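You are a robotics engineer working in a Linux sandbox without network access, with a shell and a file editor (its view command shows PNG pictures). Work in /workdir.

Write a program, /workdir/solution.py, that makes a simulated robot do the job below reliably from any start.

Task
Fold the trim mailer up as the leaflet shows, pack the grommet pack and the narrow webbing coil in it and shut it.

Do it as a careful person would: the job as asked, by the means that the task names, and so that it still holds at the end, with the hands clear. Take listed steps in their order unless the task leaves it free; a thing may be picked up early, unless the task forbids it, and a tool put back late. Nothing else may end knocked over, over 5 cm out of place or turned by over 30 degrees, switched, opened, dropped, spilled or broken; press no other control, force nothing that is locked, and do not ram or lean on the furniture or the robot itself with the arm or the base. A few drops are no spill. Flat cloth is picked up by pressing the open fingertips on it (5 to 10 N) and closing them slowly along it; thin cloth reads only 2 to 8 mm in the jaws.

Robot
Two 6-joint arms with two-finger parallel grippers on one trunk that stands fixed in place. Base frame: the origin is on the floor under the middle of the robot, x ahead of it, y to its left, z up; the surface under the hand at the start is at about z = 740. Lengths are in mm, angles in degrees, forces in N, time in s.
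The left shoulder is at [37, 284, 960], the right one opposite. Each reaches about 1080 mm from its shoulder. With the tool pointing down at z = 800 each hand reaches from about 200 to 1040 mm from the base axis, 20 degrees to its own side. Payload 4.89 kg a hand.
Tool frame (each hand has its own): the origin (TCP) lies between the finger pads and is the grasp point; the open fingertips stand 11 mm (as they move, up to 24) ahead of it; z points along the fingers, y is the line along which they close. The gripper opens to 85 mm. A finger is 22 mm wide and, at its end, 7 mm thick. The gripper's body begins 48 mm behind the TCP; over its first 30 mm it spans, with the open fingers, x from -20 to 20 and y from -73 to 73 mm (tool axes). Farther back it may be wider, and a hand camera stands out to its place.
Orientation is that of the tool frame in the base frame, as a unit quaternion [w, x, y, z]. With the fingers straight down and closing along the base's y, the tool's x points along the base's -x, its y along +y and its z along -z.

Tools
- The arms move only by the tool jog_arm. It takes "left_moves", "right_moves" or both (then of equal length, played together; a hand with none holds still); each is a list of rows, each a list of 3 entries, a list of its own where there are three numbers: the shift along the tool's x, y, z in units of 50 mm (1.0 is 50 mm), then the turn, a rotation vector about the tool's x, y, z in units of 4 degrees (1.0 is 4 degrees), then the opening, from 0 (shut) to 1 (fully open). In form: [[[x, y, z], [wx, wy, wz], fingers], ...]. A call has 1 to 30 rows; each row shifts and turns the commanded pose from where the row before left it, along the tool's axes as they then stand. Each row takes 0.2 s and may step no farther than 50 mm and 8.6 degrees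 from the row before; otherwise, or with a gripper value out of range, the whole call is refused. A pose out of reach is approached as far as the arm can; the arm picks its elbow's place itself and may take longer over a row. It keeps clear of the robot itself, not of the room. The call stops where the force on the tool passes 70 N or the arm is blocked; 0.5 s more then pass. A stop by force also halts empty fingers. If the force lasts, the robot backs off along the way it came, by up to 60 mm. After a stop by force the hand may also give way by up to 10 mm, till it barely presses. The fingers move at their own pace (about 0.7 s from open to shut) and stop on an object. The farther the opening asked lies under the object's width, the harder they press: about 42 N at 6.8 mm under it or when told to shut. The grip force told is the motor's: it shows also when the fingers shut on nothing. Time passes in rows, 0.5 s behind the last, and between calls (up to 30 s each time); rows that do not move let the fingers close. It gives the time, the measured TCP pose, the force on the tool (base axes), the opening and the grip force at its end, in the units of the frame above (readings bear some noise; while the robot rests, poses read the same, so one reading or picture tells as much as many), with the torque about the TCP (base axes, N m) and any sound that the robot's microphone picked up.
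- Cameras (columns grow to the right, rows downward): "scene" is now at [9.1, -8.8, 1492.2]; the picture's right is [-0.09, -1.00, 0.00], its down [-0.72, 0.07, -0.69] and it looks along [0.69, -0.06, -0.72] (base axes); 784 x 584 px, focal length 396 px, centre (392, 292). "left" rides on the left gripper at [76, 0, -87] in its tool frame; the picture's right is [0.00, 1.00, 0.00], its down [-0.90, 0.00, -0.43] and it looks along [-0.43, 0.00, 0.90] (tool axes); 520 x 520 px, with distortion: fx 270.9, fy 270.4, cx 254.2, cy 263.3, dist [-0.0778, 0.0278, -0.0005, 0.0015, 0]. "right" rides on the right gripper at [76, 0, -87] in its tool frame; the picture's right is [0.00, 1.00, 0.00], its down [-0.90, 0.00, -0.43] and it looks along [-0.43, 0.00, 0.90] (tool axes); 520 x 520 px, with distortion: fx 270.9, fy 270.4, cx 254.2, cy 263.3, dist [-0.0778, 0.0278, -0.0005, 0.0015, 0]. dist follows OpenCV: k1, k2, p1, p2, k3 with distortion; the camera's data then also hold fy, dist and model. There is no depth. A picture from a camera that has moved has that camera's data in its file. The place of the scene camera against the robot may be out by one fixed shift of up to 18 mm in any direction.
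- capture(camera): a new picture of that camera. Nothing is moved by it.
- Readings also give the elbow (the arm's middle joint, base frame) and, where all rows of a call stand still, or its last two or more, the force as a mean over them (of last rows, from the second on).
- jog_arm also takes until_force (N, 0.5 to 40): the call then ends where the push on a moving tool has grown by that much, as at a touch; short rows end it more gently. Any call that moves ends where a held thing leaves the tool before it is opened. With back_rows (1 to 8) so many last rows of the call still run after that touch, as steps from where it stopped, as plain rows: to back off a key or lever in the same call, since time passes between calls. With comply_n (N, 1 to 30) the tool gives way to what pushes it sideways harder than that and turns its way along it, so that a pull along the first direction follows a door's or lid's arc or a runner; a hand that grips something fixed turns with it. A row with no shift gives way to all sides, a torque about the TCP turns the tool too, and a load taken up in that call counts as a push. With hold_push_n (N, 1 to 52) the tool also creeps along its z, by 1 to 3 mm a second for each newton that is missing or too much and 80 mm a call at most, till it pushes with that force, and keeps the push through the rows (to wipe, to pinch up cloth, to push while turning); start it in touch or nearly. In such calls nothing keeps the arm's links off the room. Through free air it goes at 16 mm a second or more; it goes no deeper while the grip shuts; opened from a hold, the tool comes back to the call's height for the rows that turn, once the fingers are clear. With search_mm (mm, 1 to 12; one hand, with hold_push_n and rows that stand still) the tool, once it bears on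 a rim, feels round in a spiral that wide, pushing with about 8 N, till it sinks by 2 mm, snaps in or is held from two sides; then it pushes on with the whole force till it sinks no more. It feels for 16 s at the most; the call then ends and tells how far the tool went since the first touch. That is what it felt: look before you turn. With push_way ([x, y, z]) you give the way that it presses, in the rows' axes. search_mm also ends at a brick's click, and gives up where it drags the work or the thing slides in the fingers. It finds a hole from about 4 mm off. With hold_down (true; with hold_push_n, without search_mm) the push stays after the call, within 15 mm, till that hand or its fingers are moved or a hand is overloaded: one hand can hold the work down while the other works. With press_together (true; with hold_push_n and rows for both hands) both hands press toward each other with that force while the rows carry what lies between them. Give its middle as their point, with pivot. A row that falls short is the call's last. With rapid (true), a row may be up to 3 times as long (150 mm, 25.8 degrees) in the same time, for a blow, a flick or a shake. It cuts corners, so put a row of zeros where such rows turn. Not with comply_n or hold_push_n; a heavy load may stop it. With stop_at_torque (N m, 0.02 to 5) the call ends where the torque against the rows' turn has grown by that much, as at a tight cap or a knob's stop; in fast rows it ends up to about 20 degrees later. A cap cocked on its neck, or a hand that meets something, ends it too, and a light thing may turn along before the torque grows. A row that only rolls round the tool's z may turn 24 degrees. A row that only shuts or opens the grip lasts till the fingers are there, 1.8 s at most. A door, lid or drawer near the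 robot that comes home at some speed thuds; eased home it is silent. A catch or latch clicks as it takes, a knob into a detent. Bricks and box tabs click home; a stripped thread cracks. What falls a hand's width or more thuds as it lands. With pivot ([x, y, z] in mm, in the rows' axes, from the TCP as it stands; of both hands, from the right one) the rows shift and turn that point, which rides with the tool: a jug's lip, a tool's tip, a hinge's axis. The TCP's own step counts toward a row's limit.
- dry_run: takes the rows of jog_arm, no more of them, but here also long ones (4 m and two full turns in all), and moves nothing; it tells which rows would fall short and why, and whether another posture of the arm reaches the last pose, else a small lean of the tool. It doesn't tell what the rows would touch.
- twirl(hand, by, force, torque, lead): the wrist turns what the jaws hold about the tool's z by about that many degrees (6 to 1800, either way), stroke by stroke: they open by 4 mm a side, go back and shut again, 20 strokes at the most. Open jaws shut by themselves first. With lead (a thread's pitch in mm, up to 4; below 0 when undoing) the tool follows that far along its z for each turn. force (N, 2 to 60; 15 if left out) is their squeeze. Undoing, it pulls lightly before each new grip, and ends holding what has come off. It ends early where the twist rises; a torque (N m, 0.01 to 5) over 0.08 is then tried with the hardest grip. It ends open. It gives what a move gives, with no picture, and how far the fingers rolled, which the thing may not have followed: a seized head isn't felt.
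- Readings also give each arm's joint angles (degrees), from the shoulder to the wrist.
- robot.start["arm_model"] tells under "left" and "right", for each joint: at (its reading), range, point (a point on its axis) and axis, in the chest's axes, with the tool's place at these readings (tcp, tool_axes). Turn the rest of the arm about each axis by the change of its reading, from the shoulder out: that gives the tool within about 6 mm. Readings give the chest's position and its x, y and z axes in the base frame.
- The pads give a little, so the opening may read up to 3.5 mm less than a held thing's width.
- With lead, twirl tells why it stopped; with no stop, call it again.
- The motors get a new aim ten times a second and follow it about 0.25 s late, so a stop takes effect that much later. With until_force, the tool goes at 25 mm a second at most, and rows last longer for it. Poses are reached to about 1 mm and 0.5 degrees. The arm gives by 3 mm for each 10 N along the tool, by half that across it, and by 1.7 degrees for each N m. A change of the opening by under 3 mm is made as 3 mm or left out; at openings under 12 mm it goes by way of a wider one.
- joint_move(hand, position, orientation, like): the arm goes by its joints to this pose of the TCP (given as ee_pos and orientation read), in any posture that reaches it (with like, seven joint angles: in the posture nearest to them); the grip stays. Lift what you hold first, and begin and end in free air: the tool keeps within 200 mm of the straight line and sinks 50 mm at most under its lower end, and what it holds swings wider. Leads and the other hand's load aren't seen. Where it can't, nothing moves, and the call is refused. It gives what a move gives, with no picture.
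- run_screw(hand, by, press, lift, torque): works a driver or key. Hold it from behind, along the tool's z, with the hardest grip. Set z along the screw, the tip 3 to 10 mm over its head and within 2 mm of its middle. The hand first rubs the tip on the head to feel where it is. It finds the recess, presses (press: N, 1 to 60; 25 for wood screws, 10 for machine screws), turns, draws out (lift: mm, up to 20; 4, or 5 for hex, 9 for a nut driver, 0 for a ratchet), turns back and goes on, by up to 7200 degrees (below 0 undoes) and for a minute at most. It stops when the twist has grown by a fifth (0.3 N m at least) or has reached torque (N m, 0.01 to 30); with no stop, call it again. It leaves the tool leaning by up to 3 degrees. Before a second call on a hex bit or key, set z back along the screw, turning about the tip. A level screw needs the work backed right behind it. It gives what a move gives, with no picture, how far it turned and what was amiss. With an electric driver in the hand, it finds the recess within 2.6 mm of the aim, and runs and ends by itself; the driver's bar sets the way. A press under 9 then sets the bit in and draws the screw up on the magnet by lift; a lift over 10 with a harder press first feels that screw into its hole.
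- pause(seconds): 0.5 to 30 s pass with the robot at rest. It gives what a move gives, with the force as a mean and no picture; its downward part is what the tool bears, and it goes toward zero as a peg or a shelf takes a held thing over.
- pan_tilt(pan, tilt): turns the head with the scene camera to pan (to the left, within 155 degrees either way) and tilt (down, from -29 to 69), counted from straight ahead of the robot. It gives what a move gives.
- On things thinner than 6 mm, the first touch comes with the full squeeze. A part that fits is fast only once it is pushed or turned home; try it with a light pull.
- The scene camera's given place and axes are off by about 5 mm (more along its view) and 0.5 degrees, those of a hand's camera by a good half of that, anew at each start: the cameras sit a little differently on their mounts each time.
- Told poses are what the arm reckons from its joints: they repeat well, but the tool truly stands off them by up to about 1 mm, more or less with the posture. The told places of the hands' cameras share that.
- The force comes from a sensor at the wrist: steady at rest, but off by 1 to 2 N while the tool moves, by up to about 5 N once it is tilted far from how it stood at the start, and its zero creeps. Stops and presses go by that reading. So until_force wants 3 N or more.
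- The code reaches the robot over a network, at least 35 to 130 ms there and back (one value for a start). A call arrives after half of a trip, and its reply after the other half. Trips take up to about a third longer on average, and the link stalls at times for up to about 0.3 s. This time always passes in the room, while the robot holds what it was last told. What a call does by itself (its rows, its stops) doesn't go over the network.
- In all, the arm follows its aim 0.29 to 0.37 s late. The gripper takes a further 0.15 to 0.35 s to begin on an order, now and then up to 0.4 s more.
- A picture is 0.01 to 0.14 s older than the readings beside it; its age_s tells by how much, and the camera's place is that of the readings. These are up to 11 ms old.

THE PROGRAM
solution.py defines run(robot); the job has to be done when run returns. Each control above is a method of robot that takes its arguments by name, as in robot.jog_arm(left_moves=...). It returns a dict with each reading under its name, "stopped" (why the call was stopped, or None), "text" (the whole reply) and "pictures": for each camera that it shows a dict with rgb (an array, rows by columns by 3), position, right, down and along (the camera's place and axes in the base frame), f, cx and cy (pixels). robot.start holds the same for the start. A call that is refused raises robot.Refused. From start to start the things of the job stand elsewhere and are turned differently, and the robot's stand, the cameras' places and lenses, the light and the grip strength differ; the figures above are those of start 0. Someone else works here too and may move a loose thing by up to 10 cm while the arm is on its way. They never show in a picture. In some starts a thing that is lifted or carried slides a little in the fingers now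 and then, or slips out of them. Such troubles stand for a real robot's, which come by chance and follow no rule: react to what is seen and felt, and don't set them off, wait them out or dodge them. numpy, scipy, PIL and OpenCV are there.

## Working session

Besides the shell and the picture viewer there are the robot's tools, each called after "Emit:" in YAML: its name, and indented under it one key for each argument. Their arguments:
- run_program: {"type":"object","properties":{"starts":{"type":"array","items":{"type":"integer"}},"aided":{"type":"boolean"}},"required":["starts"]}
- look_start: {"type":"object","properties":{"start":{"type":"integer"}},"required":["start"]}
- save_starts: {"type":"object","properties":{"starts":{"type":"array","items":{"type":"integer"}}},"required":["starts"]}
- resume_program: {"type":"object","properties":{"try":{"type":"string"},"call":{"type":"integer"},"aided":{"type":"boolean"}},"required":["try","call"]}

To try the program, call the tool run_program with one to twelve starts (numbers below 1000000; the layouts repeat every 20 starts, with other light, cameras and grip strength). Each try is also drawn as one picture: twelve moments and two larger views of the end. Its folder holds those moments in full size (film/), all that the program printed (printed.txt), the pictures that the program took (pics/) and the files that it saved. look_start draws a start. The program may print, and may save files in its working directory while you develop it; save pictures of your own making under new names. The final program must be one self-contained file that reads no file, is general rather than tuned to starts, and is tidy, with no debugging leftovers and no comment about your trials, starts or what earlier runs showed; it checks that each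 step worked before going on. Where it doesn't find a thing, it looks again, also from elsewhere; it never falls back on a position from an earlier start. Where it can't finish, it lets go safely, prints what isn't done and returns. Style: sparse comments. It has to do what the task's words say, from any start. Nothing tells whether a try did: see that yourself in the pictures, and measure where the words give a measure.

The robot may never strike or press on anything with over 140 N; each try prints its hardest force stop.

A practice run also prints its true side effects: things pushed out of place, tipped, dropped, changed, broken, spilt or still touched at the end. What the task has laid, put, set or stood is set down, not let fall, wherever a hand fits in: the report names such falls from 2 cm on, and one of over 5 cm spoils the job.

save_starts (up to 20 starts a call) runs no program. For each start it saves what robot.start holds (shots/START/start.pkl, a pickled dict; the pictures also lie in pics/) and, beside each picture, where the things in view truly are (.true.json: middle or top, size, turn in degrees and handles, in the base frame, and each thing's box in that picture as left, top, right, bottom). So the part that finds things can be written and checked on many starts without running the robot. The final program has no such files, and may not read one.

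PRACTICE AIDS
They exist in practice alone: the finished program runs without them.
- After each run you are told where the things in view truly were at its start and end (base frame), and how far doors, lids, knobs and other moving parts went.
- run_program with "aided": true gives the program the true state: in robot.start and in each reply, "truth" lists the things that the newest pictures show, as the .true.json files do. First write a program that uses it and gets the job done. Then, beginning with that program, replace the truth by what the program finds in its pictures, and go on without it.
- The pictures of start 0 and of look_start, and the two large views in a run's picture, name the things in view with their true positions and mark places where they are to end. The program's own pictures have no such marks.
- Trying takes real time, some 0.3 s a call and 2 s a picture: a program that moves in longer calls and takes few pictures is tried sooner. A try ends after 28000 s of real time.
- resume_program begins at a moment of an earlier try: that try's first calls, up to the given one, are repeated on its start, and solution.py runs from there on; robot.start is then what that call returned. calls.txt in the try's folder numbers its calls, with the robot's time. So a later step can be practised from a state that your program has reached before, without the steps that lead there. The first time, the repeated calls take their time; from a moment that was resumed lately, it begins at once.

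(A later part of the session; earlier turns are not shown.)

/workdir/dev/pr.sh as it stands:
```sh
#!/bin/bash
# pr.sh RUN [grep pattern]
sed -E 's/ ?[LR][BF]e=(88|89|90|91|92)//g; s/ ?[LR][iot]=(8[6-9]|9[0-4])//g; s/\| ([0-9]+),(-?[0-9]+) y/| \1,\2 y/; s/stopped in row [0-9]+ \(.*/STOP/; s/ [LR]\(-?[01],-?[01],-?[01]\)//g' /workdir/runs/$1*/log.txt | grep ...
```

```bash
cd /workdir; cat src/b_sight.py; cat src/f_pack.py src/g_shut.py src/h_run.py
```

```text
# ---------------------------------------------------------------- pictures

class View:
    """One picture. mount corrects the camera's told place: a shift and a turn in its own axes."""

    def __init__(self, name, shot, mount):
        self.name, self.mount = name, mount
        self.rgb = np.asarray(shot['rgb'])[..., :3].astype(np.float32)
        self.place = np.array(shot['position'], float)
        self.axes = Rotation.from_matrix(np.column_stack(
            [shot['right'], shot['down'], shot['along']])).as_matrix()
        self.focal = vec(shot['f'], shot.get('fy') or shot['f'])
        self.centre = vec(shot['cx'], shot['cy'])
        self.dist = np.zeros(5) if shot.get('dist') is None else np.array(shot['dist'], float)
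        self.warmth = self.rgb[..., 0] - self.rgb[..., 2]
        smooth = cv2.GaussianBlur(self.rgb, (0, 0), .7)
        self.hue, self.sat, val = cv2.split(cv2.cvtColor(smooth / 255, cv2.COLOR_RGB2HSV))
        self.dark = val < .2
        self.bench = (self.hue > 170) & (self.hue < 250) & (self.sat > .05) & ~self.dark
        self.blue = self.bench & (self.warmth < np.percentile(np.r_[self.warmth[self.bench], -1], 30) * .45)
        self.warm = (self.hue > 8) & (self.hue < 80) & (self.sat > .15) & (smooth[..., 0] - smooth[..., 2] > 25)

    def eye(self):
        return self.place + self.axes @ self.mount[:3]

    def project(self, points):
        axes = self.axes @ Rotation.from_rotvec(np.radians(self.mount[3:])).as_matrix()
        seen = (np.asarray(points, float) - self.eye()) @ axes
        depth = np.maximum(seen[..., 2], 20.)
        x, y = np.clip(seen[..., 0] / depth, -3, 3), np.clip(seen[..., 1] / depth, -3, 3)
        k1, k2, p1, p2, k3 = self.dist
        r = x * x + y * y
        gain = 1 + r * (k1 + r * (k2 + r * k3))
        bent = np.stack([x * gain + 2 * p1 * x * y + p2 * (r + 2 * x * x),
                         y * gain + 2 * p2 * x * y + p1 * (r + 2 * y * y)], -1)
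        return self.centre + self.focal * bent

    def inside(self, pixels, margin=0):
        size = vec(*self.warmth.shape[::-1])
        return ((pixels >= margin) & (pixels <= size - 1 - margin)).all(-1)

    def sample(self, image, pixels):
        where = pixels.astype(np.float32).reshape(len(pixels), -1, 2)
        return cv2.remap(image.astype(np.float32), where, None, cv2.INTER_LINEAR).reshape(pixels.shape[:-1])

    def chart(self, image, xs, ys, z):
        """The image laid onto a level plane; rows run along x, columns along y."""
        grid = np.stack(np.broadcast_arrays(xs[:, None], ys[None, :], z), -1)
        return self.sample(image, self.project(grid))

    def paint(self, solids):
        mask = np.zeros(self.warmth.shape, np.uint8)
        for top, bottom in solids:
            a, b = (np.round(self.project(face) * 8).astype(np.int32) for face in (top, bottom))
            sides = np.stack([a, np.roll(a, 1, 0), np.roll(b, 1, 0), b], 1)
            for face in [a, b, *sides]:
                cv2.fillPoly(mask, [face], 1, shift=3)
        return mask


def densify(outline, step):
    """Points along a closed outline, with the way it runs at each, clear of its corners."""
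    points, ways = [], []
    for a, b in zip(np.array(outline, float), np.roll(np.array(outline, float), -1, 0)):
        n = int(np.linalg.norm(b - a) / step)
        points += [a + (b - a) * (k + .5) / n for k in range(n)]
        ways += [unit(b - a)] * n
    return np.pad(points, ((0, 0), (0, 1))), np.pad(ways, ((0, 0), (0, 1)))


RIMS = {name: densify(panel[3], 5.) for name, panel in PANELS.items()}
RIM_PANEL = [name for name, (points, _) in RIMS.items() for _ in points]


def card_rims(frame, angles):
    """Points on the middle of every card edge, with the edge's way and the panel's normal."""
    points, ways, normals = [], [], []
    for name, (rot, shift) in fold(angles).items():
        points.append(RIMS[name][0] @ rot.T + shift)
        ways.append(RIMS[name][1] @ rot.T)
        normals.append(np.tile(rot[:, 2], (len(points[-1]), 1)))
    return frame.point(np.vstack(points)), np.vstack(ways) @ frame.axes.T, np.vstack(normals) @ frame.axes.T


def card_solids(frame, angles):
    placed = fold(angles)
    return [tuple(frame.point(outline + s * CARD / 2 * placed[name][0][:, 2]) for s in (1, -1))
            for name, outline in outlines(angles).items()]


def find_edges(view, pixels, outward, reach):
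    """Along each outward line, where the warm card gives way to the blue bench."""
    steps = np.arange(-reach - 3, reach + 3.01, .5)
    line = pixels[:, None] + outward[:, None] * steps[None, :, None]
    warmth = view.sample(view.warmth, line)
    bench, card = view.sample(view.bench, line), view.sample(view.warm, line)
    drop = (warmth[:, 4:-8] - warmth[:, 8:-4]) * (bench[:, 12:] > .5) * (card[:, :-12] > .5)
    best = np.argmax(drop * (1 - .3 * np.abs(steps[6:-6]) / reach), 1)
    rows = np.arange(len(pixels))
    window = warmth[rows[:, None], best[:, None] + np.arange(13)]
    high, low = window[:, :2].mean(1), window[:, -2:].mean(1)
    share = np.clip((window - low[:, None]) / np.maximum(high - low, 1)[:, None], 0, 1)
    return steps[best] - .25 + share.sum(1) / 2, (drop[rows, best] > 15) & (high - low > 30)


def match_outline(view, frame, angles, reach):
    """Pairs the model's outline against the bench with the one in the picture."""
    points, ways, normals = card_rims(frame, angles)
    middle = view.project(points)
    along = view.project(points + ways) - middle
    across = along[:, ::-1] * [1, -1] / np.maximum(np.linalg.norm(along, axis=1), 1e-6)[:, None]
    model = view.paint(card_solids(frame, angles))
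    thick = ((view.project(points + normals * CARD / 2) - middle) * across).sum(1)
    clear = np.abs(thick)[:, None] + 2.
    covered = [view.sample(model, middle + s * across * clear) > .5 for s in (1, -1)]
    side = np.where(covered[0], -1, 1)
    face, outward = np.where(thick * side > 0, CARD / 2, -CARD / 2), across * side[:, None]
    pixels = view.project(points + normals * face[:, None])
    keep = np.flatnonzero((covered[0] != covered[1]) & view.inside(pixels, 5)
                          & (view.sample(model, pixels + 4 * outward) < .5))
    if not len(keep):
        return keep, face[keep], outward[keep], pixels[keep]
    offset, found = find_edges(view, pixels[keep], outward[keep], reach)
    keep = keep[found]
    return keep, face[keep], outward[keep], pixels[keep] + outward[keep] * offset[found, None]


def fit_card(views, frame, angles, loose=(), calibrate=(), reaches=(10, 5, 3)):
    """Fits the mailer's place, the loose creases and the named cameras' mounts to the pictures.

    Returns the frame, the angles and, for each panel, how many edge points agree.
    """
    mounts = list({view.name: view.mount for view in views if view.name in calibrate}.values())
    start = np.concatenate([frame.origin[:2], [frame.yaw], [angles.get(n, 0.) for n in loose], *mounts])
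    spread = np.concatenate([[30, 30, 10], [20] * len(loose), [3, 3, 6, .4, .4, .4] * len(mounts)])
    prior = np.where(np.arange(len(start)) < 3 + len(loose), start, 0.)

    def state(x):
        for k, mount in enumerate(mounts):
            mount[:] = x[3 + len(loose) + 6 * k:][:6]
        return Frame([x[0], x[1], frame.origin[2]], x[2]), {**angles, **dict(zip(loose, x[3:]))}

    def misses(x, matches):
        points, _, normals = card_rims(*state(x))
        return np.concatenate([
            ((view.project(points[keep] + normals[keep] * face[:, None]) - found) * outward).sum(1)
            for view, (keep, face, outward, found) in zip(views, matches)])

    x = start
    for reach in reaches:
        matches = [match_outline(view, *state(x), reach) for view in views]
        x = least_squares(lambda y: np.r_[misses(y, matches), (y - prior) / spread], x, loss='soft_l1',
                          f_scale=reach / 6, x_scale=spread, max_nfev=12).x
    good = np.concatenate([match[0] for match in matches])[np.abs(misses(x, matches)) < 1.3]
    return (*state(x), Counter(RIM_PANEL[k] for k in good))


def shadow(points, eye, z):
    """Where points appear on the level plane z, seen from the eye."""
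    rays = points - eye
    return (eye + rays * (z - eye[2]) / np.minimum(rays[:, 2:], -15))[:, :2]


def misfit(view, frame, angles, bench, others=()):
    """The bench area in cm2 that belies the model: bare within its silhouette, or card just outside it."""
    cell, z = 2., frame.origin[2]
    xs, ys = bench.origin[0] + np.arange(10, BENCH_DEPTH, cell), np.arange(-400, 400, cell)
    shape = np.zeros((len(xs), len(ys)), np.uint8)
    for face in (face for solid in card_solids(frame, angles) for face in solid):
        corners = (shadow(face, view.eye(), z) - (xs[0], ys[0])) / cell
        cv2.fillPoly(shape, [np.int32(corners[:, ::-1] * 8)], 1, shift=3)
    core = cv2.erode(shape, np.ones((5, 5))) > 0
    band = cv2.dilate(shape, np.ones((25, 25))) > cv2.dilate(shape, np.ones((5, 5)))
    for other in others:
        band &= np.hypot(xs[:, None] - other.origin[0], ys - other.origin[1]) > 75
    cells = view.chart(view.blue, xs, ys, z)[core].sum() + view.chart(view.warm, xs, ys, z)[band].sum()
    return float(cells) * cell ** 2 / 100


def relief(view, frame, angles, panel):
    """How plainly, from 0 to 1, a flap's free edges show near its expected angle, even against other card."""
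    grey = cv2.GaussianBlur(np.log(view.rgb[..., 0] + 10), (0, 0), 1.)
    slope = np.hypot(cv2.Sobel(grey, cv2.CV_32F, 1, 0), cv2.Sobel(grey, cv2.CV_32F, 0, 1))
    slope = cv2.dilate(np.minimum(slope / .4, 1), np.ones((3, 3)))
    slope[cv2.dilate(view.dark.astype(np.uint8), np.ones((7, 7))) > 0] = 0
    points = RIMS[panel][0]
    points = points[np.abs(points[:, 0] - PANELS[panel][1][0]) > 12]
    places = [fold({**angles, panel: angles[panel] + off})[panel] for off in range(-6, 13, 3)]
    return max(view.sample(slope, view.project(frame.point(points @ rot.T + shift))).mean() for rot, shift in places)


def search_card(view, frame, angles, turns=range(0, 360, 4)):
    """The rough place of the mailer anywhere on the bench, and how well it matches there."""
    cell, half, z, eye = 4., 100, frame.origin[2], view.eye()
    xs, ys = np.arange(100, 1450, cell), np.arange(-850, 850, cell)
    votes = view.chart(view.warm, xs, ys, z) - view.chart(view.bench, xs, ys, z)
    best = (-np.inf,)
    for turn in turns:
        shape = np.zeros((2 * half + 1,) * 2, np.uint8)
        for outline in outlines(angles).values():
            corners = shadow(Frame(frame.origin, frame.yaw + turn).point(outline), eye, z) - frame.origin[:2]
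            cv2.fillPoly(shape, [np.round(corners[:, ::-1] / cell + half).astype(np.int32)], 1)
        ring = cv2.dilate(shape, np.ones((13, 13), np.uint8)) - shape
        pattern = (shape / shape.sum() - ring / ring.sum()).astype(np.float32)
        _, score, _, (col, row) = cv2.minMaxLoc(cv2.matchTemplate(votes, pattern, cv2.TM_CCORR))
        best = max(best, (score / 2, xs[row + half], ys[col + half], frame.yaw + turn))
    return Frame([best[1], best[2], z], best[3]), best[0]


Article = namedtuple('Article', 'name width length height')
ARTICLES = (Article('grommet pack', 52., 80., 17.), Article('webbing coil', 56., 56., 16.))


def footprint(article):
    if article.length > article.width:
        return vec(*mirrored([(article.width / 2, -article.length / 2), (article.width / 2, article.length / 2)]))
    return np.array([heading(angle)[:2] for angle in range(0, 360, 15)]) * article.width / 2


def match_article(view, thing, mailer, article, z, near):
    """Lays the article's silhouette over a thing on the bench; returns its place if that fits."""
    top, eye, window = z + article.height, view.eye(), np.arange(-100., 101.)
    thing, bench, ground = (view.chart(mask, near[0] + window, near[1] + window, top)
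                            for mask in (thing, view.bench, view.bench | mailer))
    sink, best = article.height / (eye[2] - z), (-np.inf,)
    for yaw in range(0, 180 if article.length > article.width else 1, 2):
        outline = footprint(article) @ spin(UP, yaw)[:2, :2].T
        corners = np.vstack([outline, outline + sink * (eye[:2] - near - outline)])
        shape = np.zeros((141, 141), np.float32)
        cv2.fillConvexPoly(shape, cv2.convexHull(np.int32((corners[:, ::-1] + 70) * 8)), 1., shift=3)
        _, score, _, place = cv2.minMaxLoc(cv2.matchTemplate(thing - bench, shape, cv2.TM_CCORR))
        if score > best[0]:
            best = score, yaw, place, shape
    _, yaw, (col, row), shape = best
    inner, outer = cv2.erode(shape, np.ones((5, 5))) > 0, cv2.dilate(shape, np.ones((21, 21))) > 0
    outer &= cv2.dilate(shape, np.ones((7, 7))) == 0
    thing, bench, ground = (chart[row:row + 141, col:col + 141] for chart in (thing, bench, ground))
    if thing[inner].mean() > .5 and bench[inner].mean() < .1 and thing[outer].mean() < .2 and ground[outer].mean() > .6:
        return Frame([near[0] + row - 30, near[1] + col - 30, z], yaw)
    return None


def find_article(view, article, frame, angles):
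    """The place of an article lying flat on the bench beside the mailer, with u across its width."""
    mailer = cv2.dilate(view.paint(card_solids(frame, angles)), np.ones((5, 5), np.uint8)) > 0
    orange = (view.hue < 39) & (view.sat > .4)
    thing, z = view.warm & ~mailer & (orange if article.length == article.width else ~orange), frame.origin[2]
    xs, ys = np.arange(480., 1140., 3), np.arange(-660., 660., 3)
    seen, bench = (view.chart(mask, xs, ys, z + article.height) for mask in (thing, view.bench))
    seen = cv2.blur(seen, (17, 17)) * np.minimum(cv2.blur(bench, (51, 51)), .5)
    for _ in range(4):
        _, share, _, (col, row) = cv2.minMaxLoc(seen)
        if share > .08 and (place := match_article(view, thing, mailer, article, z, vec(xs[row], ys[col]))):
            return place
        cv2.circle(seen, (col, row), 18, 0, -1)
    return None


def find_packed(views, article, frame):
    """Where an article lies in the open box, told from the card by its hue; as u and v."""
    us, vs = np.arange(-84., 85.), np.arange(-54., 55.)
    grid = frame.point(np.stack(np.broadcast_arrays(us[:, None], vs, CARD + article.height), -1))
    seen = np.zeros(grid.shape[:2], np.float32)
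    for view in views:
        card = (view.paint(card_solids(frame, {'back': 90, 'front': 90})[:5]) > 0) & view.warm
        hue, sat = np.median(view.hue[card]), np.median(view.sat[card])
        glare = view.rgb.min(-1) > 1.7 * np.median(view.rgb.min(-1)[card])
        thing = ((view.hue < hue - 7) & (view.sat > sat) if article.length == article.width
                 else (view.hue > hue + 7) & view.warm | glare & ~view.bench)
        seen = np.maximum(seen, view.sample(thing, view.project(grid)))
    _, share, _, (col, row) = cv2.minMaxLoc(cv2.blur(seen, (45, 45), borderType=cv2.BORDER_CONSTANT))
    return vec(us[row], vs[col]) if share > .45 else None


def find_bench_edge(view, blank):
< truncated lines 278-300 >
...50, 260, 380):
            views = []
            if spread:
                self.unpin()
                rig.travel({side: [self.bench.pose((side * spread, 260 - spread / 2, 300),
                                                   leaning(side, 20, -60, 0), OPEN)] for side in SIDES})
                views = [rig.look(side) for side in SIDES]
            for view in [*views, rig.look('scene')]:
                if place := find_article(view, article, self.box, self.angles):
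                    self.places[article] = place
                    return place
        raise Failure(f'the {article.name} was not found')

    def reach_for(self, side, article, place):
        """The grip across an article, and how far it leans; a far one is reached with more lean."""
        home = vec(60, -side * 420, place.origin[2]) - place.origin
        facing = np.degrees(np.arctan2(home[1], home[0])) + 90
        twist = wrap(place.yaw - facing, 180) if article.length > article.width else 0.
        extra = np.interp(np.linalg.norm(home), (860, 980), (0, 15))
        lean = 18 + extra * cosd(twist)
        rot = spin((0, 1, 0), -extra * sind(twist)) @ attitude((0, -1), lean)
        grip = Frame(place.origin, facing + twist).pose((0, 0, GRIP_Z), rot, article.width)
        return grip._replace(gap=OPEN), lean

    def beside(self, side, pose, z):
        """The pose moved out to the way round the mailer's raised lid."""
        u, v, _ = self.box.local(pose.tcp)
        return pose._replace(tcp=self.box.point((side * max(side * u, 280), v, z))) if self.angles else pose

    def pick(self, article):
        """Takes an article up a little; returns the hand and its lean."""
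        rig, place = self.rig, self.places[article] or self.spot(article)
        self.unpin()
        for _ in range(6):
            side = RIGHT if place.origin[1] < 0 else LEFT
            over = self.reach_for(side, article, place)[0].backed(100)
            far = np.linalg.norm(over.tcp - rig.aim[side].tcp) > 150
            rig.move(side, self.beside(side, over, 140) if far else over, over)
            seen = self.places[article] = find_article(rig.look(side), article, self.box, self.angles)
            self.note('over', side, article.name, place.origin, seen and (seen.origin, round(seen.yaw)))
            if not seen:
                rig.move(side, self.beside(side, over.shifted(60 * UP), 170), self.rest_pose(side))
                place = self.spot(article)
                continue
            moved, place = np.linalg.norm(seen.origin - place.origin), seen
            if moved > 25:
                continue
            grip, lean = self.reach_for(side, article, place)
            rig.move(side, grip.backed(45))
            touched = rig.feel(side, grip.tcp - rig.aim[side].tcp, step=5., newtons=6.)
            self.note('down', side, touched)
            if not touched and abs(rig.grip(side, 0) - article.width) < 6:
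                if self.carry(side, article, rig.aim[side].shifted(25 * UP), step=13.):
                    return side, lean
            rig.grip(side, OPEN)
            rig.move(side, rig.aim[side].backed(60))
        raise Failure(f'the {article.name} could not be picked up')

    def carry(self, side, article, *poses, step=35.):
        """Carries an article; tells whether it is still in the fingers."""
        rig = self.rig
        stopped = rig.play({side: rig.path(side, [pose._replace(gap=0.) for pose in poses], step)})
        rig.tare(side)
        self.note('carried', side, rig.width(side))
        if stopped and abs(rig.width(side) - article.width) < 9 and 'left the tool' not in stopped:
            raise Failure(f'the {article.name} met something on its way')
        return not stopped and abs(rig.width(side) - article.width) < 9

    def deliver(self, side, article, *poses):
        """Carries an article along the poses and lowers it at the last until it rests."""
        rig, self.places[article] = self.rig, None
        if not self.carry(side, article, *poses):
            rig.move(side, rig.aim[side].shifted(70 * UP))
            return False
        rig.feel(side, -45 * UP, step=3.)
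        self.note('set', side, rig.width(side))
        rig.grip(side, article.width + 12)
        clear = rig.aim[side].backed(30)
        rig.move(side, clear, clear.shifted(75 * UP))
        return True

    def clear_way(self, way=(), margin=25.):
        """Sets aside an article that lies where the card or the hands will pass."""
        work = self.work_place() if way else self.box
        shapes = [place.point(outline) for place in [work, *way] for outline in outlines({}).values()]
        shapes.append(work.point([(u, v, 0) for u, v in mirrored([(240, -113), (240, 110)])]))

        def room(point):
            return -max(cv2.pointPolygonTest(np.float32(shape[:, :2]), tuple(point[:2]), True) for shape in shapes)
        for article in ARTICLES:
            if room((self.places[article] or self.spot(article)).origin) < article.length / 2 + margin:
                side, lean = self.pick(article)
                others = [place.origin for other, place in self.places.items() if place and other != article]
                spots = [self.bench.point((side * u, v, 0)) for u in (370, 430) for v in (190, 110, 270)]
                spot = Frame(max(spots, key=lambda p: min(
                    90, room(p), *[np.linalg.norm(p - other) - 50 for other in others])), self.bench.yaw)
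                if self.deliver(side, article, spot.pose((0, 0, GRIP_Z + 20), attitude((0, -1), lean), article.width)):
                    self.places[article] = spot
                return True
        return False

    def pack(self, article):
        """Lays an article in the free half of the box, the hand tipped inward so that it clears the wall."""
        rig = self.rig
        side, lean = self.pick(article)
        slot = -np.copysign(1, sum(self.packed.values())) if self.packed else RIGHT
        rot = spin((0, 1, 0), -12 * slot) @ attitude((0, -1), lean)

        def pose(u, z):
            return self.box.pose((u, 4, z), rot, article.width)
        low = rig.aim[side]
        self.deliver(side, article, self.beside(side, low, self.box.local(low.tcp)[2]),
                     low._replace(tcp=pose(side * 230, 35).tcp, rot=self.box.axes @ attitude((0, -1), lean)),
                     pose(side * 170, 100), pose(37 * slot, 100), pose(37 * slot, 42))
        rig.move(side, self.beside(side, rig.aim[side], 150))

    def is_packed(self, article):
        place = find_packed(self.views.values(), article, self.box)
        self.note('packed', None, place)
        if place is not None:
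            self.packed[article], self.places[article] = place[0], None
        return place is not None

    # ------------------------------------------------------------ shutting

    def on_tuck(self, side, bend=0., gap=0.):
        """The jaws on the tuck flap from its free edge, the flap bent over this far."""
        angles = {**self.angles, 'lid': -bend / 14, 'tuck': bend}
        point, turn = spot_on('tuck', (side * 25, TUCK_V + 16), angles)
        upright = attitude((side, 0), 15, (side, 0))
        return self.box.pose(point, turn @ spin((1, 0, 0), -90) @ upright, 3.)._replace(gap=gap)

    def take_tuck(self, side):
        rig, pose = self.rig, self.on_tuck(side, gap=45.)
        rig.move(side, pose.backed(50).shifted(self.box.axes @ vec(side * 90, -60, 0)), pose.backed(50), pose)
        if not 1.2 < rig.grip(side, 0) < 6:
            raise Failure('the tuck flap was not gripped')
        self.note('tuck taken', side, rig.width(side))

    def leave_tuck(self, side):
        self.rig.grip(side, 45)
        self.rig.move(side, self.rig.aim[side].backed(50))

    def fold_wing(self, side):
        """Sweeps a wing round while the other hand steadies the lid."""
        rig, wing = self.rig, ('wing', side)

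        def pose(angle, press=0.):
            rot = leaning(side, 55, np.interp(angle, (0, 90), (15, -20)))
            return self.at_face(wing, (side * 119, 182), {wing: angle}, rot, press=press)
        self.take_tuck(-side)
        rig.move(side, pose(0, -22).backed(70), pose(0, -22))
        rig.push(side, *map(pose, sweep(0, 162, 15)), step=20.)
        rig.wait(3)
        self.note('wing', side)
        rig.push(side, *map(pose, sweep(162, 70, 20)), step=25.)
        rig.move(side, self.standby(side))
        self.leave_tuck(-side)
        rig.move(-side, rig.aim[-side].shifted(self.box.axes @ vec(-side * 110, -50, 0)), self.standby(-side))

    def bend_tuck(self, side):
        """Creases the tuck flap only so far that it keeps the spring which holds the lid shut."""
        rig = self.rig
        self.take_tuck(side)
        rig.push(side, *[self.on_tuck(side, a) for a in sweep(0, 72, 8)], step=30.)
        rig.wait(4)
        self.note('tuck bent', side)
        rig.push(side, *[self.on_tuck(side, a) for a in sweep(72, 40, 8)], step=30.)
        self.leave_tuck(side)
        self.angles['tuck'] = 39.

    def steering(self, side, lid, tuck):
        """The front fingertip on the tuck flap's face; with the flap bent right over, the rear one meets the lid."""
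        rot = attitude((0, -1), np.interp(lid, (0, 55, 75), (-15, 4, 22)), (side, 0))
        give = np.interp(lid, (0, 40), (0, 5))
        return self.at_face('tuck', (0, TUCK_V + 25), {'lid': lid, 'tuck': tuck}, rot, 39., -np.sign(rot[1, 1]), give)

    def on_lid(self, side, lid):
        """The rear fingertip on the lid, the front one drawing clear as the lid goes down."""
        rot = attitude((0, -1), np.interp(lid, (73, 78, 90), (18, 1, -12)), (side, 0))
        gap = np.interp(lid, (73, 78), (39, 58))
        return self.at_face('lid', (0, TUCK_V - 46), {'lid': lid}, rot, gap, np.sign(rot[1, 1]), 1.)

    def steer_tuck(self, side):
        """Lowers the lid with the tuck flap bent so far over that it enters behind the front wall."""
        rig, lid, rest = self.rig, float(np.clip(self.angles['lid'] - 2, 0, 52)), self.angles['tuck']
        leg = [(lid, rest), *[(a, max(b, rest)) for a, b in ((15, rest + 20), (40, 94)) if a > lid + 8], (55, 118)]
        start = self.steering(side, lid, rest)
        rig.move(side, start.shifted(70 * UP), start.shifted(12 * UP))
        rig.push(side, *[self.steering(side, a, np.interp(a, *zip(*leg)))
                         for a in np.r_[np.linspace(lid, 55, 19), sweep(55, 74, 3)]], step=8.)
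        self.note('steered', side, rig.width(side))
        rig.push(side, *[self.on_lid(side, a) for a in sweep(73, 78, 1)], step=3.)
        self.note('freed', side)

    def shut(self, side):
        """One hand pins the box by the top of a side wall, clear of the wing, and the other works the lid."""
        rig, rot = self.rig, leaning(-side, 58)
        self.hold(-side, self.box.pose((-side * 91, 8, RIM_Z), rot, 26., side * np.sign(rot[0, 1])), 17., 40.)
        if self.angles.get('tuck', 0.) < 20:
            self.bend_tuck(side)
        if self.angles['lid'] < 72:
            self.steer_tuck(side)
        else:
            rig.move(side, self.on_lid(side, 78).shifted(70 * UP), self.on_lid(side, 78).shifted(15 * UP))
        rig.push(side, *[self.on_lid(side, a) for a in sweep(78, 92, 2)], step=5.)
        rig.wait(2)
        self.note('down', side, rig.clicks)
        rig.move(side, rig.aim[side].shifted(60 * UP), self.standby(side))
        self.unpin()

    def is_shut(self):
        if self.angles['lid'] > 75:
            self.note('lid', None, [round(self.misfit(self.views.values(), angles={**self.angles, 'lid': a}), 1) for a in (90, 88, 83, 76)])
            self.angles['lid'] = min((88., 83., 76.), key=lambda angle: self.misfit(
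                self.views.values(), angles={**self.angles, 'lid': angle}) - angle / 10)
        return self.angles['lid'] > 85

    # ------------------------------------------------------------ the whole job

    def stands(self, crease, angle):
        """Whether a crease was seen to keep its angle; ears and wings mostly show against other card."""
        if self.angles[crease] < angle - 13:
            return False
        if crease[0] in ('front ear', 'back ear', 'wing'):
            self.note('relief', None, crease, round(float(relief(self.views[crease[1]], self.box, self.angles, crease)), 2))
            return relief(self.views[crease[1]], self.box, self.angles, crease) > .6
        return True

    def plan(self):
        """The steps in the leaflet's order."""
        def ears(side):
            return [Step(f'fold the {SIDES[side]} {wall} ear', partial(self.fold_ear, side, wall),
                         {(wall + ' ear', side): 90.}) for wall in ('back', 'front')]
        return [
            Step('line the blank up', self.line_up, {}),
            Step('raise the back wall', self.raise_back, {'back': 83., 'lid': 0.}),
            Step('raise the front wall', self.raise_front, {'front': 83.}),
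            *ears(RIGHT),
            Step('draw the mailer to the edge', partial(self.draw_to_edge, LEFT), {}, self.at_brink),
            *ears(LEFT),
            Step('square the walls', partial(self.square_walls, LEFT), {'front': 85., 'back': 85.}),
            *[Step(f'roll the {SIDES[side]} wall', partial(self.fold_side, side),
                   {(name, side): 90. for name in ('outer', 'top', 'inner')}) for side in SIDES],
            Step('set the box back', partial(self.slide_back, RIGHT), {}, lambda: self.depth() > 75),
            *[Step(f'pack the {article.name}', partial(self.pack, article), {}, partial(self.is_packed, article))
              for article in ARTICLES],
            *[Step(f'fold the {SIDES[side]} wing', partial(self.fold_wing, side), {('wing', side): 90.})
              for side in SIDES],
            Step('shut the lid', partial(self.shut, LEFT), {'lid': 90., 'tuck': 90.}, self.is_shut),
        ]

    def perform(self, step):
        """Does a step, looks at what came of it, and does it again if need be."""
        for _ in range(4):
            try:
                if self.views and ('outer', RIGHT) not in self.angles:
                    while self.clear_way(margin=8.):
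                        self.locate()
                step.action()
            except Failure as trouble:
                print(f'Trying to {step.name}: {trouble}.')
                self.withdraw()
                if not self.views:
                    continue
            self.locate(step.goal)
            if step.check() if step.check else all(self.stands(*crease) for crease in step.goal.items()):
                return
        raise Failure(f'four tries to {step.name} were in vain')


def run(robot):
    job = Job(robot)
    steps = job.plan()
    try:
        while steps:
            job.perform(steps[0])
            job.note('DONE ' + steps[0].name)
            steps.pop(0)
    except (Failure, robot.Refused) as trouble:
        print(f'Stopped: {trouble}. Not done: {", ".join(step.name for step in steps)}.')
        job.withdraw()
```

```bash
cd /workdir; for r in 200 205 207; do echo == $r; dev/pr.sh 049_start$r | head -60; done
```

```text
== 200
 10.7 surveyed [694.8 -43.2 740. ] -82.2 944 0.0 |  g831,-257,748 n815,198,748 | 695,-43 y-82 |   
STATE job.box = Frame([694.8, -43.2, 740.0], -82.19); job.bench = Frame([553.2, 0.0, 740.0], -90.14); job.level = {} ; job.rig.mounts.update({'left': vec(*[-0.23, -0.98, 1.7, -0.1, -0.23, 0.
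 15.8 over grommet pack [ 832. -256.  740.] (array([ 830., -258.,  740.]), 24) |  g831,-257,748 n815,198,748 | 695,-43 y-82 | [196.7  97.  111.6]  
 19.8 down False |  g831,-257,748 n815,198,748 | 695,-43 y-82 | [228.2 104.5  15.9]  
 22.9 carried 52.5 |  g831,-257,774 n815,198,748 | 695,-43 y-82 | [231.3 105.3  32. ]  
 25.3 carried 52.5 |  g743,-369,768 n815,198,748 | 695,-43 y-82 | [330.    2.7  26.8]  
 27.7 set 52.5 |  g743,-370,749 n815,198,748 | 695,-43 y-82 | R(-1,0,2) [330.4   3.7   7.1]  STOP
 33.3 surveyed [695.  -43.3 740. ] -82.2 503 0.0 |  g743,-370,748 n815,198,748 | 695,-43 y-82 |   
 49.5 surveyed [640.8  -3.8 739.3] -87.6 746 0.0 |  g743,-370,748 n815,198,748 | 641,-4 y-87 |   
 52.7 fit [640.6  -4.1] -87.4 {} 286 [0.0, 0.0] |  | 641,-4 y-87 |   
 52.7 DONE line the blank up |  g743,-370,748 n815,198,748 | 641,-4 y-87 |   
 55.9 hover 0.0 |  | 641,-4 y-87 |   
 61.8 held [ 0.3 -0.8  0.4] |  | 641,-4 y-87 | L(-3,-3,32) [ 10.7 -39.2  12.5]  
 68.6 edge [ 1.8  0.7 -0.2] |  | 641,-4 y-87 | L(-2,-3,32) [100.7 180.6   7.4]  STOP
 69.4 pry 0 2.0 0.2 |  | 641,-4 y-87 | L(-2,-3,32) R(0,6,0) [100.7 179.9   7.6]  
 70.5 pry 2 2.5 5.3 |  | 641,-4 y-87 | L(-2,-3,32) R(2,7,-1) [100.7 179.5  12.5]  
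 71.5 pry 4 2.6 6.6 | B=3 lid=2 Rlidwg=2 | 641,-4 y-87 | L(-2,-3,32) R(-0,7,-0) [100.6 179.   19.7]  
 72.6 pry 8 2.8 6.2 | B=5 lid=4 Rlidwg=3 | 641,-4 y-87 | L(-3,-4,33) R(2,5,-1) [100.7 178.   28.1]  
 73.7 pry 13 3.2 5.3 | B=7 lid=7 Rlidwg=5 | 641,-4 y-87 | L(-2,-3,32) R(2,6,0) [100.6 175.2  41.1]  
 74.7 pry 20 3.1 6.9 | B=12 lid=11 Rlidwg=5 | 641,-4 y-87 | L(-3,-3,32) R(3,6,-0) [100.8 169.8  58.2]  
 76.6 pry 30 2.9 6.0 |  | 641,-4 y-87 | L(-2,-3,32) [100.6 158.3  79.9]  
 77.9 pry 45 4.0 -0.2 |  | 641,-4 y-87 | L(-2,-3,32) [100.2 133.9 110.5]  
 79.5 pried |  | 641,-4 y-87 | L(-2,-4,32)   
 81.9 swung 60 |  | 641,-4 y-87 | L(0,-2,32) [112.1 181.5  23.8]  
Trying to raise the back wall: STOP
 93.0 fit [640.9  -4.3] -87.5 {'back': 0, 'lid': 0} 281 [0.0, 0.0] |  | 641,-4 y-87 |   
 96.2 hover 0.0 |  | 641,-4 y-87 |   
102.2 held [ 0.4 -0.5  0.2] |  | 642,-4 y-87 | L(-2,-3,31) [ 10.4 -39.3  12.3]  
108.7 edge [ 1.2 -0.4 -0.3] |  | 642,-4 y-87 | L(-1,-3,31) R(-0,2,2) [101.8 180.    7.5]  STOP
109.5 pry 0 1.7 1.3 |  | 642,-4 y-87 | L(-1,-3,31) R(-0,5,1) [101.7 179.8   7.5]  
110.6 pry 2 2.6 4.1 | B=2 | 642,-4 y-87 | L(-2,-3,31) R(2,6,0) [101.4 179.2  12.8]  
111.6 pry 4 2.7 6.6 | B=3 lid=2 Rlidwg=2 | 642,-4 y-87 | L(-2,-3,31) R(2,6,-0) [101.4 178.8  19.7]  
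112.7 pry 8 2.8 6.4 | B=5 lid=4 Rlidwg=4 | 642,-4 y-87 | L(-2,-3,31) R(2,6,1) [101.5 177.5  28.8]  
113.7 pry 13 3.1 5.9 | B=8 lid=6 Rlidwg=5 | 642,-4 y-87 | L(-2,-3,31) R(1,5,0) [101.3 174.8  41.2]  
114.8 pry 20 3.4 5.2 | B=12 lid=10 Rlidwg=6 | 642,-4 y-87 | L(-2,-3,31) R(2,5,1) [101.4 169.2  58.3]  
116.7 pry 30 3.3 5.7 |  | 642,-4 y-87 | L(-2,-3,31) [100.6 157.5  81.1]  
118.1 pry 45 4.4 0.0 |  | 642,-4 y-87 | L(-1,-2,31) [100.7 133.1 110.5]  
119.8 pried |  | 642,-4 y-87 | L(-2,-3,31)   
121.9 swung 60 |  | 642,-4 y-87 | L(-1,-3,31) [111.8 181.6  24. ]  
126.1 swung 136 |  | 642,-4 y-87 | L(-1,-2,30) R(3,-0,20) [97.9 21.5 -5.1]  
resumed after STOP
129.1 swung 60 |  | 642,-4 y-87 | L(-1,-3,31) [113.2  97.3 125.7]  
133.6 behind |  | 642,-4 y-87 | L(-0,-2,32) [71.8 98.6 24.4]  
145.8 waited |  | 642,-4 y-87 | L(-1,-2,31) [71.9 22.5 32.9]  
154.6 fit [641.3  -3.9] -87.5 {'back': 0, 'lid': 0} 281 [0.0, 0.0] |  | 642,-4 y-87 |   
157.8 hover 0.0 |  | 642,-4 y-87 |   
163.8 held [ 0.4 -0.1  0.3] |  | 642,-4 y-87 | L(-4,-6,33) [ 10.2 -39.9  12.3]  
170.3 edge [ 1.5  0.  -0. ] |  | 642,-4 y-87 | L(-4,-5,33) [101.3 180.2   7.7]  STOP
171.2 pry 0 2.0 0.4 |  | 642,-4 y-87 | L(-3,-6,33) R(-0,6,-1) [101.2 179.4   7.9]  
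172.3 pry 2 2.4 5.5 | B=2 | 642,-4 y-87 | L(-4,-6,33) R(-0,7,-1) [101.4 179.4  13.2]  
173.3 pry 4 2.7 6.1 | B=4 Rlidwg=2 | 642,-4 y-87 | L(-4,-6,33) R(0,7,-1) [101.3 178.8  20.1]  
174.4 pry 8 2.7 7.0 | B=6 lid=3 Rlidwg=3 | 642,-4 y-87 | L(-4,-6,33) R(0,6,-0) [101.4 177.6  28.4]  
175.5 pry 13 3.0 5.7 | B=9 lid=6 Rlidwg=4 | 642,-4 y-87 | L(-3,-6,33) R(0,6,-1) [101.5 175.1  41.5]  
177.0 pry 20 3.2 5.7 | B=13 lid=9 Rlidwg=5 | 642,-4 y-87 | L(-3,-6,33) R(2,6,-1) [101.3 169.6  58. ]  
178.1 pry 30 3.1 5.5 |  | 642,-4 y-87 | L(-4,-5,33) [100.1 157.   80.5]  
179.3 pry 45 4.2 -0.2 |  | 642,-4 y-87 | L(-3,-5,33) [ 99.6 132.8 110.8]  
181.0 pried |  | 642,-4 y-87 | L(-3,-5,33)   
183.1 swung 60 |  | 642,-4 y-87 | L(-3,-5,33) [112.  181.1  24.4]  
187.4 swung 136 |  | 642,-4 y-87 | L(-3,-4,32) R(2,3,20) [98.5 21.8 -4.8]  
resumed after STOP
== 205
 11.2 surveyed [689.6  30.3 740. ] -90.3 994 0.0 |  g751,-246,748 n818,324,748 | 690,30 y-90 |   
STATE job.box = Frame([689.6, 30.3, 740.0], -90.28); job.bench = Frame([552.7, 0.0, 740.0], -89.62); job.level = {} ; job.rig.mounts.update({'left': vec(*[1.28, -1.92, 1.7, 0.32, 0.17, 0.35]
 16.7 over grommet pack [ 752. -248.  740.] (array([ 751., -244.,  740.]), 20) |  g751,-246,748 n818,324,748 | 690,30 y-90 | [246.3  52.5 113. ]  
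 20.6 down False |  g751,-246,748 n818,324,748 | 690,30 y-90 | [271.5  61.2  16.2]  
 23.9 carried 52.0 |  g751,-246,774 n818,324,748 | 690,30 y-90 | [274.4  62.   32. ]  
 26.4 carried 52.0 |  g746,-370,769 n818,324,748 | 690,30 y-90 | [399.1  56.1  27.2]  
 28.7 set 52.0 |  g746,-370,749 n818,324,748 | 690,30 y-90 | R(0,0,2) [399.   56.5   7.1]  STOP
 34.4 surveyed [689.5  30.2 740. ] -90.3 529 0.0 |  g746,-370,748 n818,324,748 | 690,30 y-90 |   
 50.3 surveyed [636.8   1.7 739.8] -88.6 758 0.0 |  g746,-370,748 n818,324,748 | 637,1 y-89 |   
 53.5 fit [636.    1.7] -88.6 {} 285 [0.0, 0.0] |  | 637,1 y-89 |   
 53.5 DONE line the blank up |  g746,-370,748 n818,324,748 | 637,1 y-89 |   
 56.8 hover 0.0 |  | 637,1 y-89 |   
 63.1 held [-1.1 -0.2 -0.4] |  | 638,1 y-88 | L(0,-3,32) [ 10.5 -39.8  12.2]  
 69.7 edge [ 1.9  0.  -0.4] |  | 638,1 y-88 | L(-2,-3,32) R(0,2,2) [101.4 180.6   7.3]  STOP
 70.6 pry 0 1.6 1.8 |  | 638,1 y-88 | L(-2,-3,32) R(0,3,1) [101.4 180.3   7.3]  
 71.7 pry 2 2.6 3.4 |  | 638,1 y-88 | L(-2,-3,32) R(2,6,-1) [101.1 179.9  12.5]  
 72.8 pry 4 2.9 6.0 | B=3 lid=2 Rlidwg=2 | 638,1 y-88 | L(-3,-3,32) R(2,6,-1) [101.  179.5  19. ]  
 73.9 pry 8 3.2 6.0 | B=5 lid=4 Rlidwg=3 | 638,1 y-88 | L(-3,-3,32) R(2,6,-0) [101.2 178.1  28. ]  
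 75.0 pry 13 3.4 6.0 | B=8 lid=7 Rlidwg=5 | 638,1 y-89 | L(-3,-4,32) R(2,6,-0) [101.4 175.5  40.5]  
 76.2 pry 20 3.6 5.7 | B=12 lid=11 Rlidwg=5 | 638,1 y-89 | L(-2,-3,32) R(2,6,0) [101.1 170.   57.7]  
 77.2 pry 30 3.3 6.1 | B=19 lid=14 Rlidwg=6 | 638,1 y-89 | L(-2,-3,32) R(3,5,-0) [101.2 159.   81. ]  
 78.6 pry 45 3.0 4.7 | B=34 lid=14 Rlidwg=6 | 638,1 y-89 | L(-1,-5,32) R(1,5,2) [101.5 136.1 112.3]  
 81.1 pried | B=9 | 638,1 y-89 | L(-1,-6,32)   
 83.7 swung 60 | B=9 | 638,1 y-89 | L(-1,-5,32) [113.7 178.8  20.3]  
Trying to raise the back wall: STOP
 94.3 fit [627.1  11.8] -88.1 {'back': 10, 'lid': 90} 187 [53.9, 126.9] | Rlidwg=36 | 628,11 y-88 |   
 94.3 fit [627.   11.7] -88.1 {'back': 10, 'lid': 44} 236 [34.7, 4.5] | Rlidwg=36 | 628,11 y-88 |   
 94.3 fit [627.   11.6] -88.1 {'back': 9, 'lid': 45} 241 [33.4, 4.6] | Rlidwg=36 | 628,11 y-88 |   
 94.3 fit [627.   11.7] -88.1 {'back': 9, 'lid': 45} 241 [33.4, 4.6] | Rlidwg=36 | 628,11 y-88 |   
 94.3 fit [627.1  11.7] -88.1 {'back': 10, 'lid': 83} 186 [27.3, 95.6] | Rlidwg=36 | 628,11 y-88 |   
 94.3 fit [627.   11.6] -88.1 {'back': 10, 'lid': 44} 235 [34.7, 4.4] | Rlidwg=36 | 628,11 y-88 |   
 94.3 fit [627.   11.6] -88.1 {'back': 9, 'lid': 45} 235 [32.7, 4.5] | Rlidwg=36 | 628,11 y-88 |   
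 94.3 fit [627.   11.6] -88.1 {'back': 9, 'lid': 45} 237 [32.7, 4.5] | Rlidwg=36 | 628,11 y-88 |   
 94.3 fit [626.9  11.4] -88.2 {'back': 44, 'lid': 50} 123 [68.3, 118.9] | Rlidwg=36 | 628,11 y-88 |   
 94.3 fit [627.   11.6] -88.1 {'back': 10, 'lid': 44} 233 [34.6, 4.5] | Rlidwg=36 | 628,11 y-88 |   
 94.3 fit [627.   11.6] -88.1 {'back': 9, 'lid': 45} 231 [33.4, 4.6] | Rlidwg=36 | 628,11 y-88 |   
 94.3 fit [627.   11.6] -88.1 {'back': 9, 'lid': 45} 232 [33.4, 4.6] | Rlidwg=36 | 628,11 y-88 |   
Stopped: the mailer was not seen in a shape that it could have. Not done: raise the back wall, raise the front wall, fold the right back ear, fold the right front ear, draw the mailer to the
== 207
 11.8 surveyed [709.1  97.6 740. ] -57.0 880 0.0 |  g955,-186,748 n813,382,748 | 709,98 y-57 |   
STATE job.box = Frame([709.1, 97.6, 740.0], -56.99); job.bench = Frame([556.2, 0.0, 740.0], -89.42); job.level = {} ; job.rig.mounts.update({'left': vec(*[0.03, 1.76, 1.91, 0.15, 0.26, -0.05
 31.3 surveyed [643.7  -2.4 739.2] -86.6 735 0.0 |  g955,-186,748 n813,382,748 | 644,-2 y-86 |   
 34.8 fit [643.   -2.5] -86.6 {} 277 [0.0, 0.0] |  | 644,-2 y-86 |   
 34.8 DONE line the blank up |  g955,-186,748 n813,382,748 | 644,-2 y-86 |   
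 38.0 hover 0.0 |  | 644,-2 y-86 |   
 44.6 held [1.2 0.9 0.9] |  | 644,-3 y-86 | L(-3,-5,31) [ 10.9 -39.3  11.9]  
 51.9 edge [1.5 1.  0.1] |  | 644,-3 y-86 | L(-3,-5,31) [100.3 180.4   8. ]  STOP
 52.9 pry 0 2.0 0.5 |  | 644,-3 y-86 | L(-3,-5,31) R(-1,6,0) [100.  179.8   8.5]  
 54.0 pry 2 2.6 5.0 |  | 644,-3 y-86 | L(-3,-5,31) R(0,6,-1) [100.  179.2  12.9]  
 55.2 pry 4 2.8 6.1 | B=2 lid=2 Rlidwg=2 | 644,-3 y-86 | L(-3,-5,31) R(-0,7,-1) [100.1 178.8  19.1]  
 56.4 pry 8 3.0 6.3 | B=4 lid=4 Rlidwg=4 | 644,-3 y-87 | L(-3,-5,31) R(1,7,-1) [100.  177.8  28.6]  
 57.6 pry 13 3.2 6.3 | B=7 lid=7 Rlidwg=5 | 644,-3 y-87 | L(-3,-5,31) R(-0,6,-0) [100.2 175.2  40.6]  
 58.8 pry 20 3.4 5.6 | B=11 lid=11 Rlidwg=5 | 644,-3 y-87 | L(-3,-5,31) R(0,7,1) [100.2 169.6  58.2]  
 60.0 pry 30 3.1 6.1 | B=19 lid=14 Rlidwg=6 | 644,-3 y-87 | L(-3,-5,31) R(0,6,0) [100.  158.8  81.8]  
 61.4 pry 45 2.7 4.9 | B=33 lid=15 Rlidwg=7 | 644,-3 y-87 | L(-3,-5,31) R(2,5,2) [100.4 136.2 112.4]  
 64.1 pried | B=10 | 644,-3 y-87 | L(-3,-5,31)   
 66.6 swung 60 | B=10 | 644,-3 y-87 | L(-3,-4,31) [111.5 181.5  24.6]  
Trying to raise the back wall: STOP
 80.3 fit [631.4  10.6] -89.2 {'back': 67, 'lid': 0} 42 [88.7, 230.3] | Rlidwg=7 | 622,10 y-92 |   
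 80.3 fit [623.5  10.4] -91.8 {'back': 7, 'lid': 44} 172 [11.1, 0.0] | Rlidwg=7 | 622,10 y-92 |   
 80.3 fit [621.7  10.1] -92.4 {'back': 8, 'lid': 43} 242 [0.7, 0.0] | Rlidwg=7 | 622,10 y-92 |   
 80.3 fit [621.7  10.1] -92.4 {'back': 8, 'lid': 43} 242 [0.7, 0.0] | Rlidwg=7 | 622,10 y-92 |   
 84.8 hover 0.0 | B=8 lid=44 | 622,10 y-92 |   
 91.5 held [0.9 1.6 1.1] | B=8 lid=44 | 623,10 y-92 | L(-2,-3,32) [ 10.3 -39.5  11.9]  
Trying to raise the back wall: the edge of a flap was not felt.
106.7 fit [621.9   9.9] -92.3 {'back': 5, 'lid': 22} 173 [6.5, 5.2] | Rlidwg=4 | 622,10 y-92 |   
110.1 hover 5.8 | B=4 | 622,10 y-92 |   
116.7 held [1.1 1.  0.3] | B=4 | 622,10 y-92 | L(-3,-4,32) [ 10.5 -40.1  11.9]  
Trying to raise the back wall: the edge of a flap was not felt.
131.9 fit [622.1   9.8] -92.3 {'back': 5, 'lid': 21} 180 [5.7, 4.6] | Rlidwg=4 | 623,10 y-92 |   
135.1 hover 3.6 | B=4 | 623,10 y-92 |   
141.8 held [1.1 0.7 1.2] | B=4 | 623,10 y-92 | L(-3,-4,31) [ 10.1 -39.5  11.9]  
Trying to raise the back wall: the edge of a flap was not felt.
158.1 fit [622.4   9.5] -92.3 {'back': 49, 'lid': 0} 100 [173.3, 193.6] | Rlidwg=4 | 623,10 y-92 |   
158.1 fit [622.3   9.3] -92.4 {'back': 5, 'lid': 24} 216 [0.0, 0.0] | Rlidwg=4 | 623,10 y-92 |   
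158.1 fit [622.3   9.3] -92.4 {'back': 5, 'lid': 24} 216 [0.0, 0.0] | Rlidwg=4 | 623,10 y-92 |   
158.1 fit [622.3   9.3] -92.4 {'back': 5, 'lid': 24} 215 [0.0, 0.0] | Rlidwg=4 | 623,10 y-92 |   
Stopped: four tries to raise the back wall were in vain. Not done: raise the back wall, raise the front wall, fold the right back ear, fold the right front ear, draw the mailer to the edge, 
```

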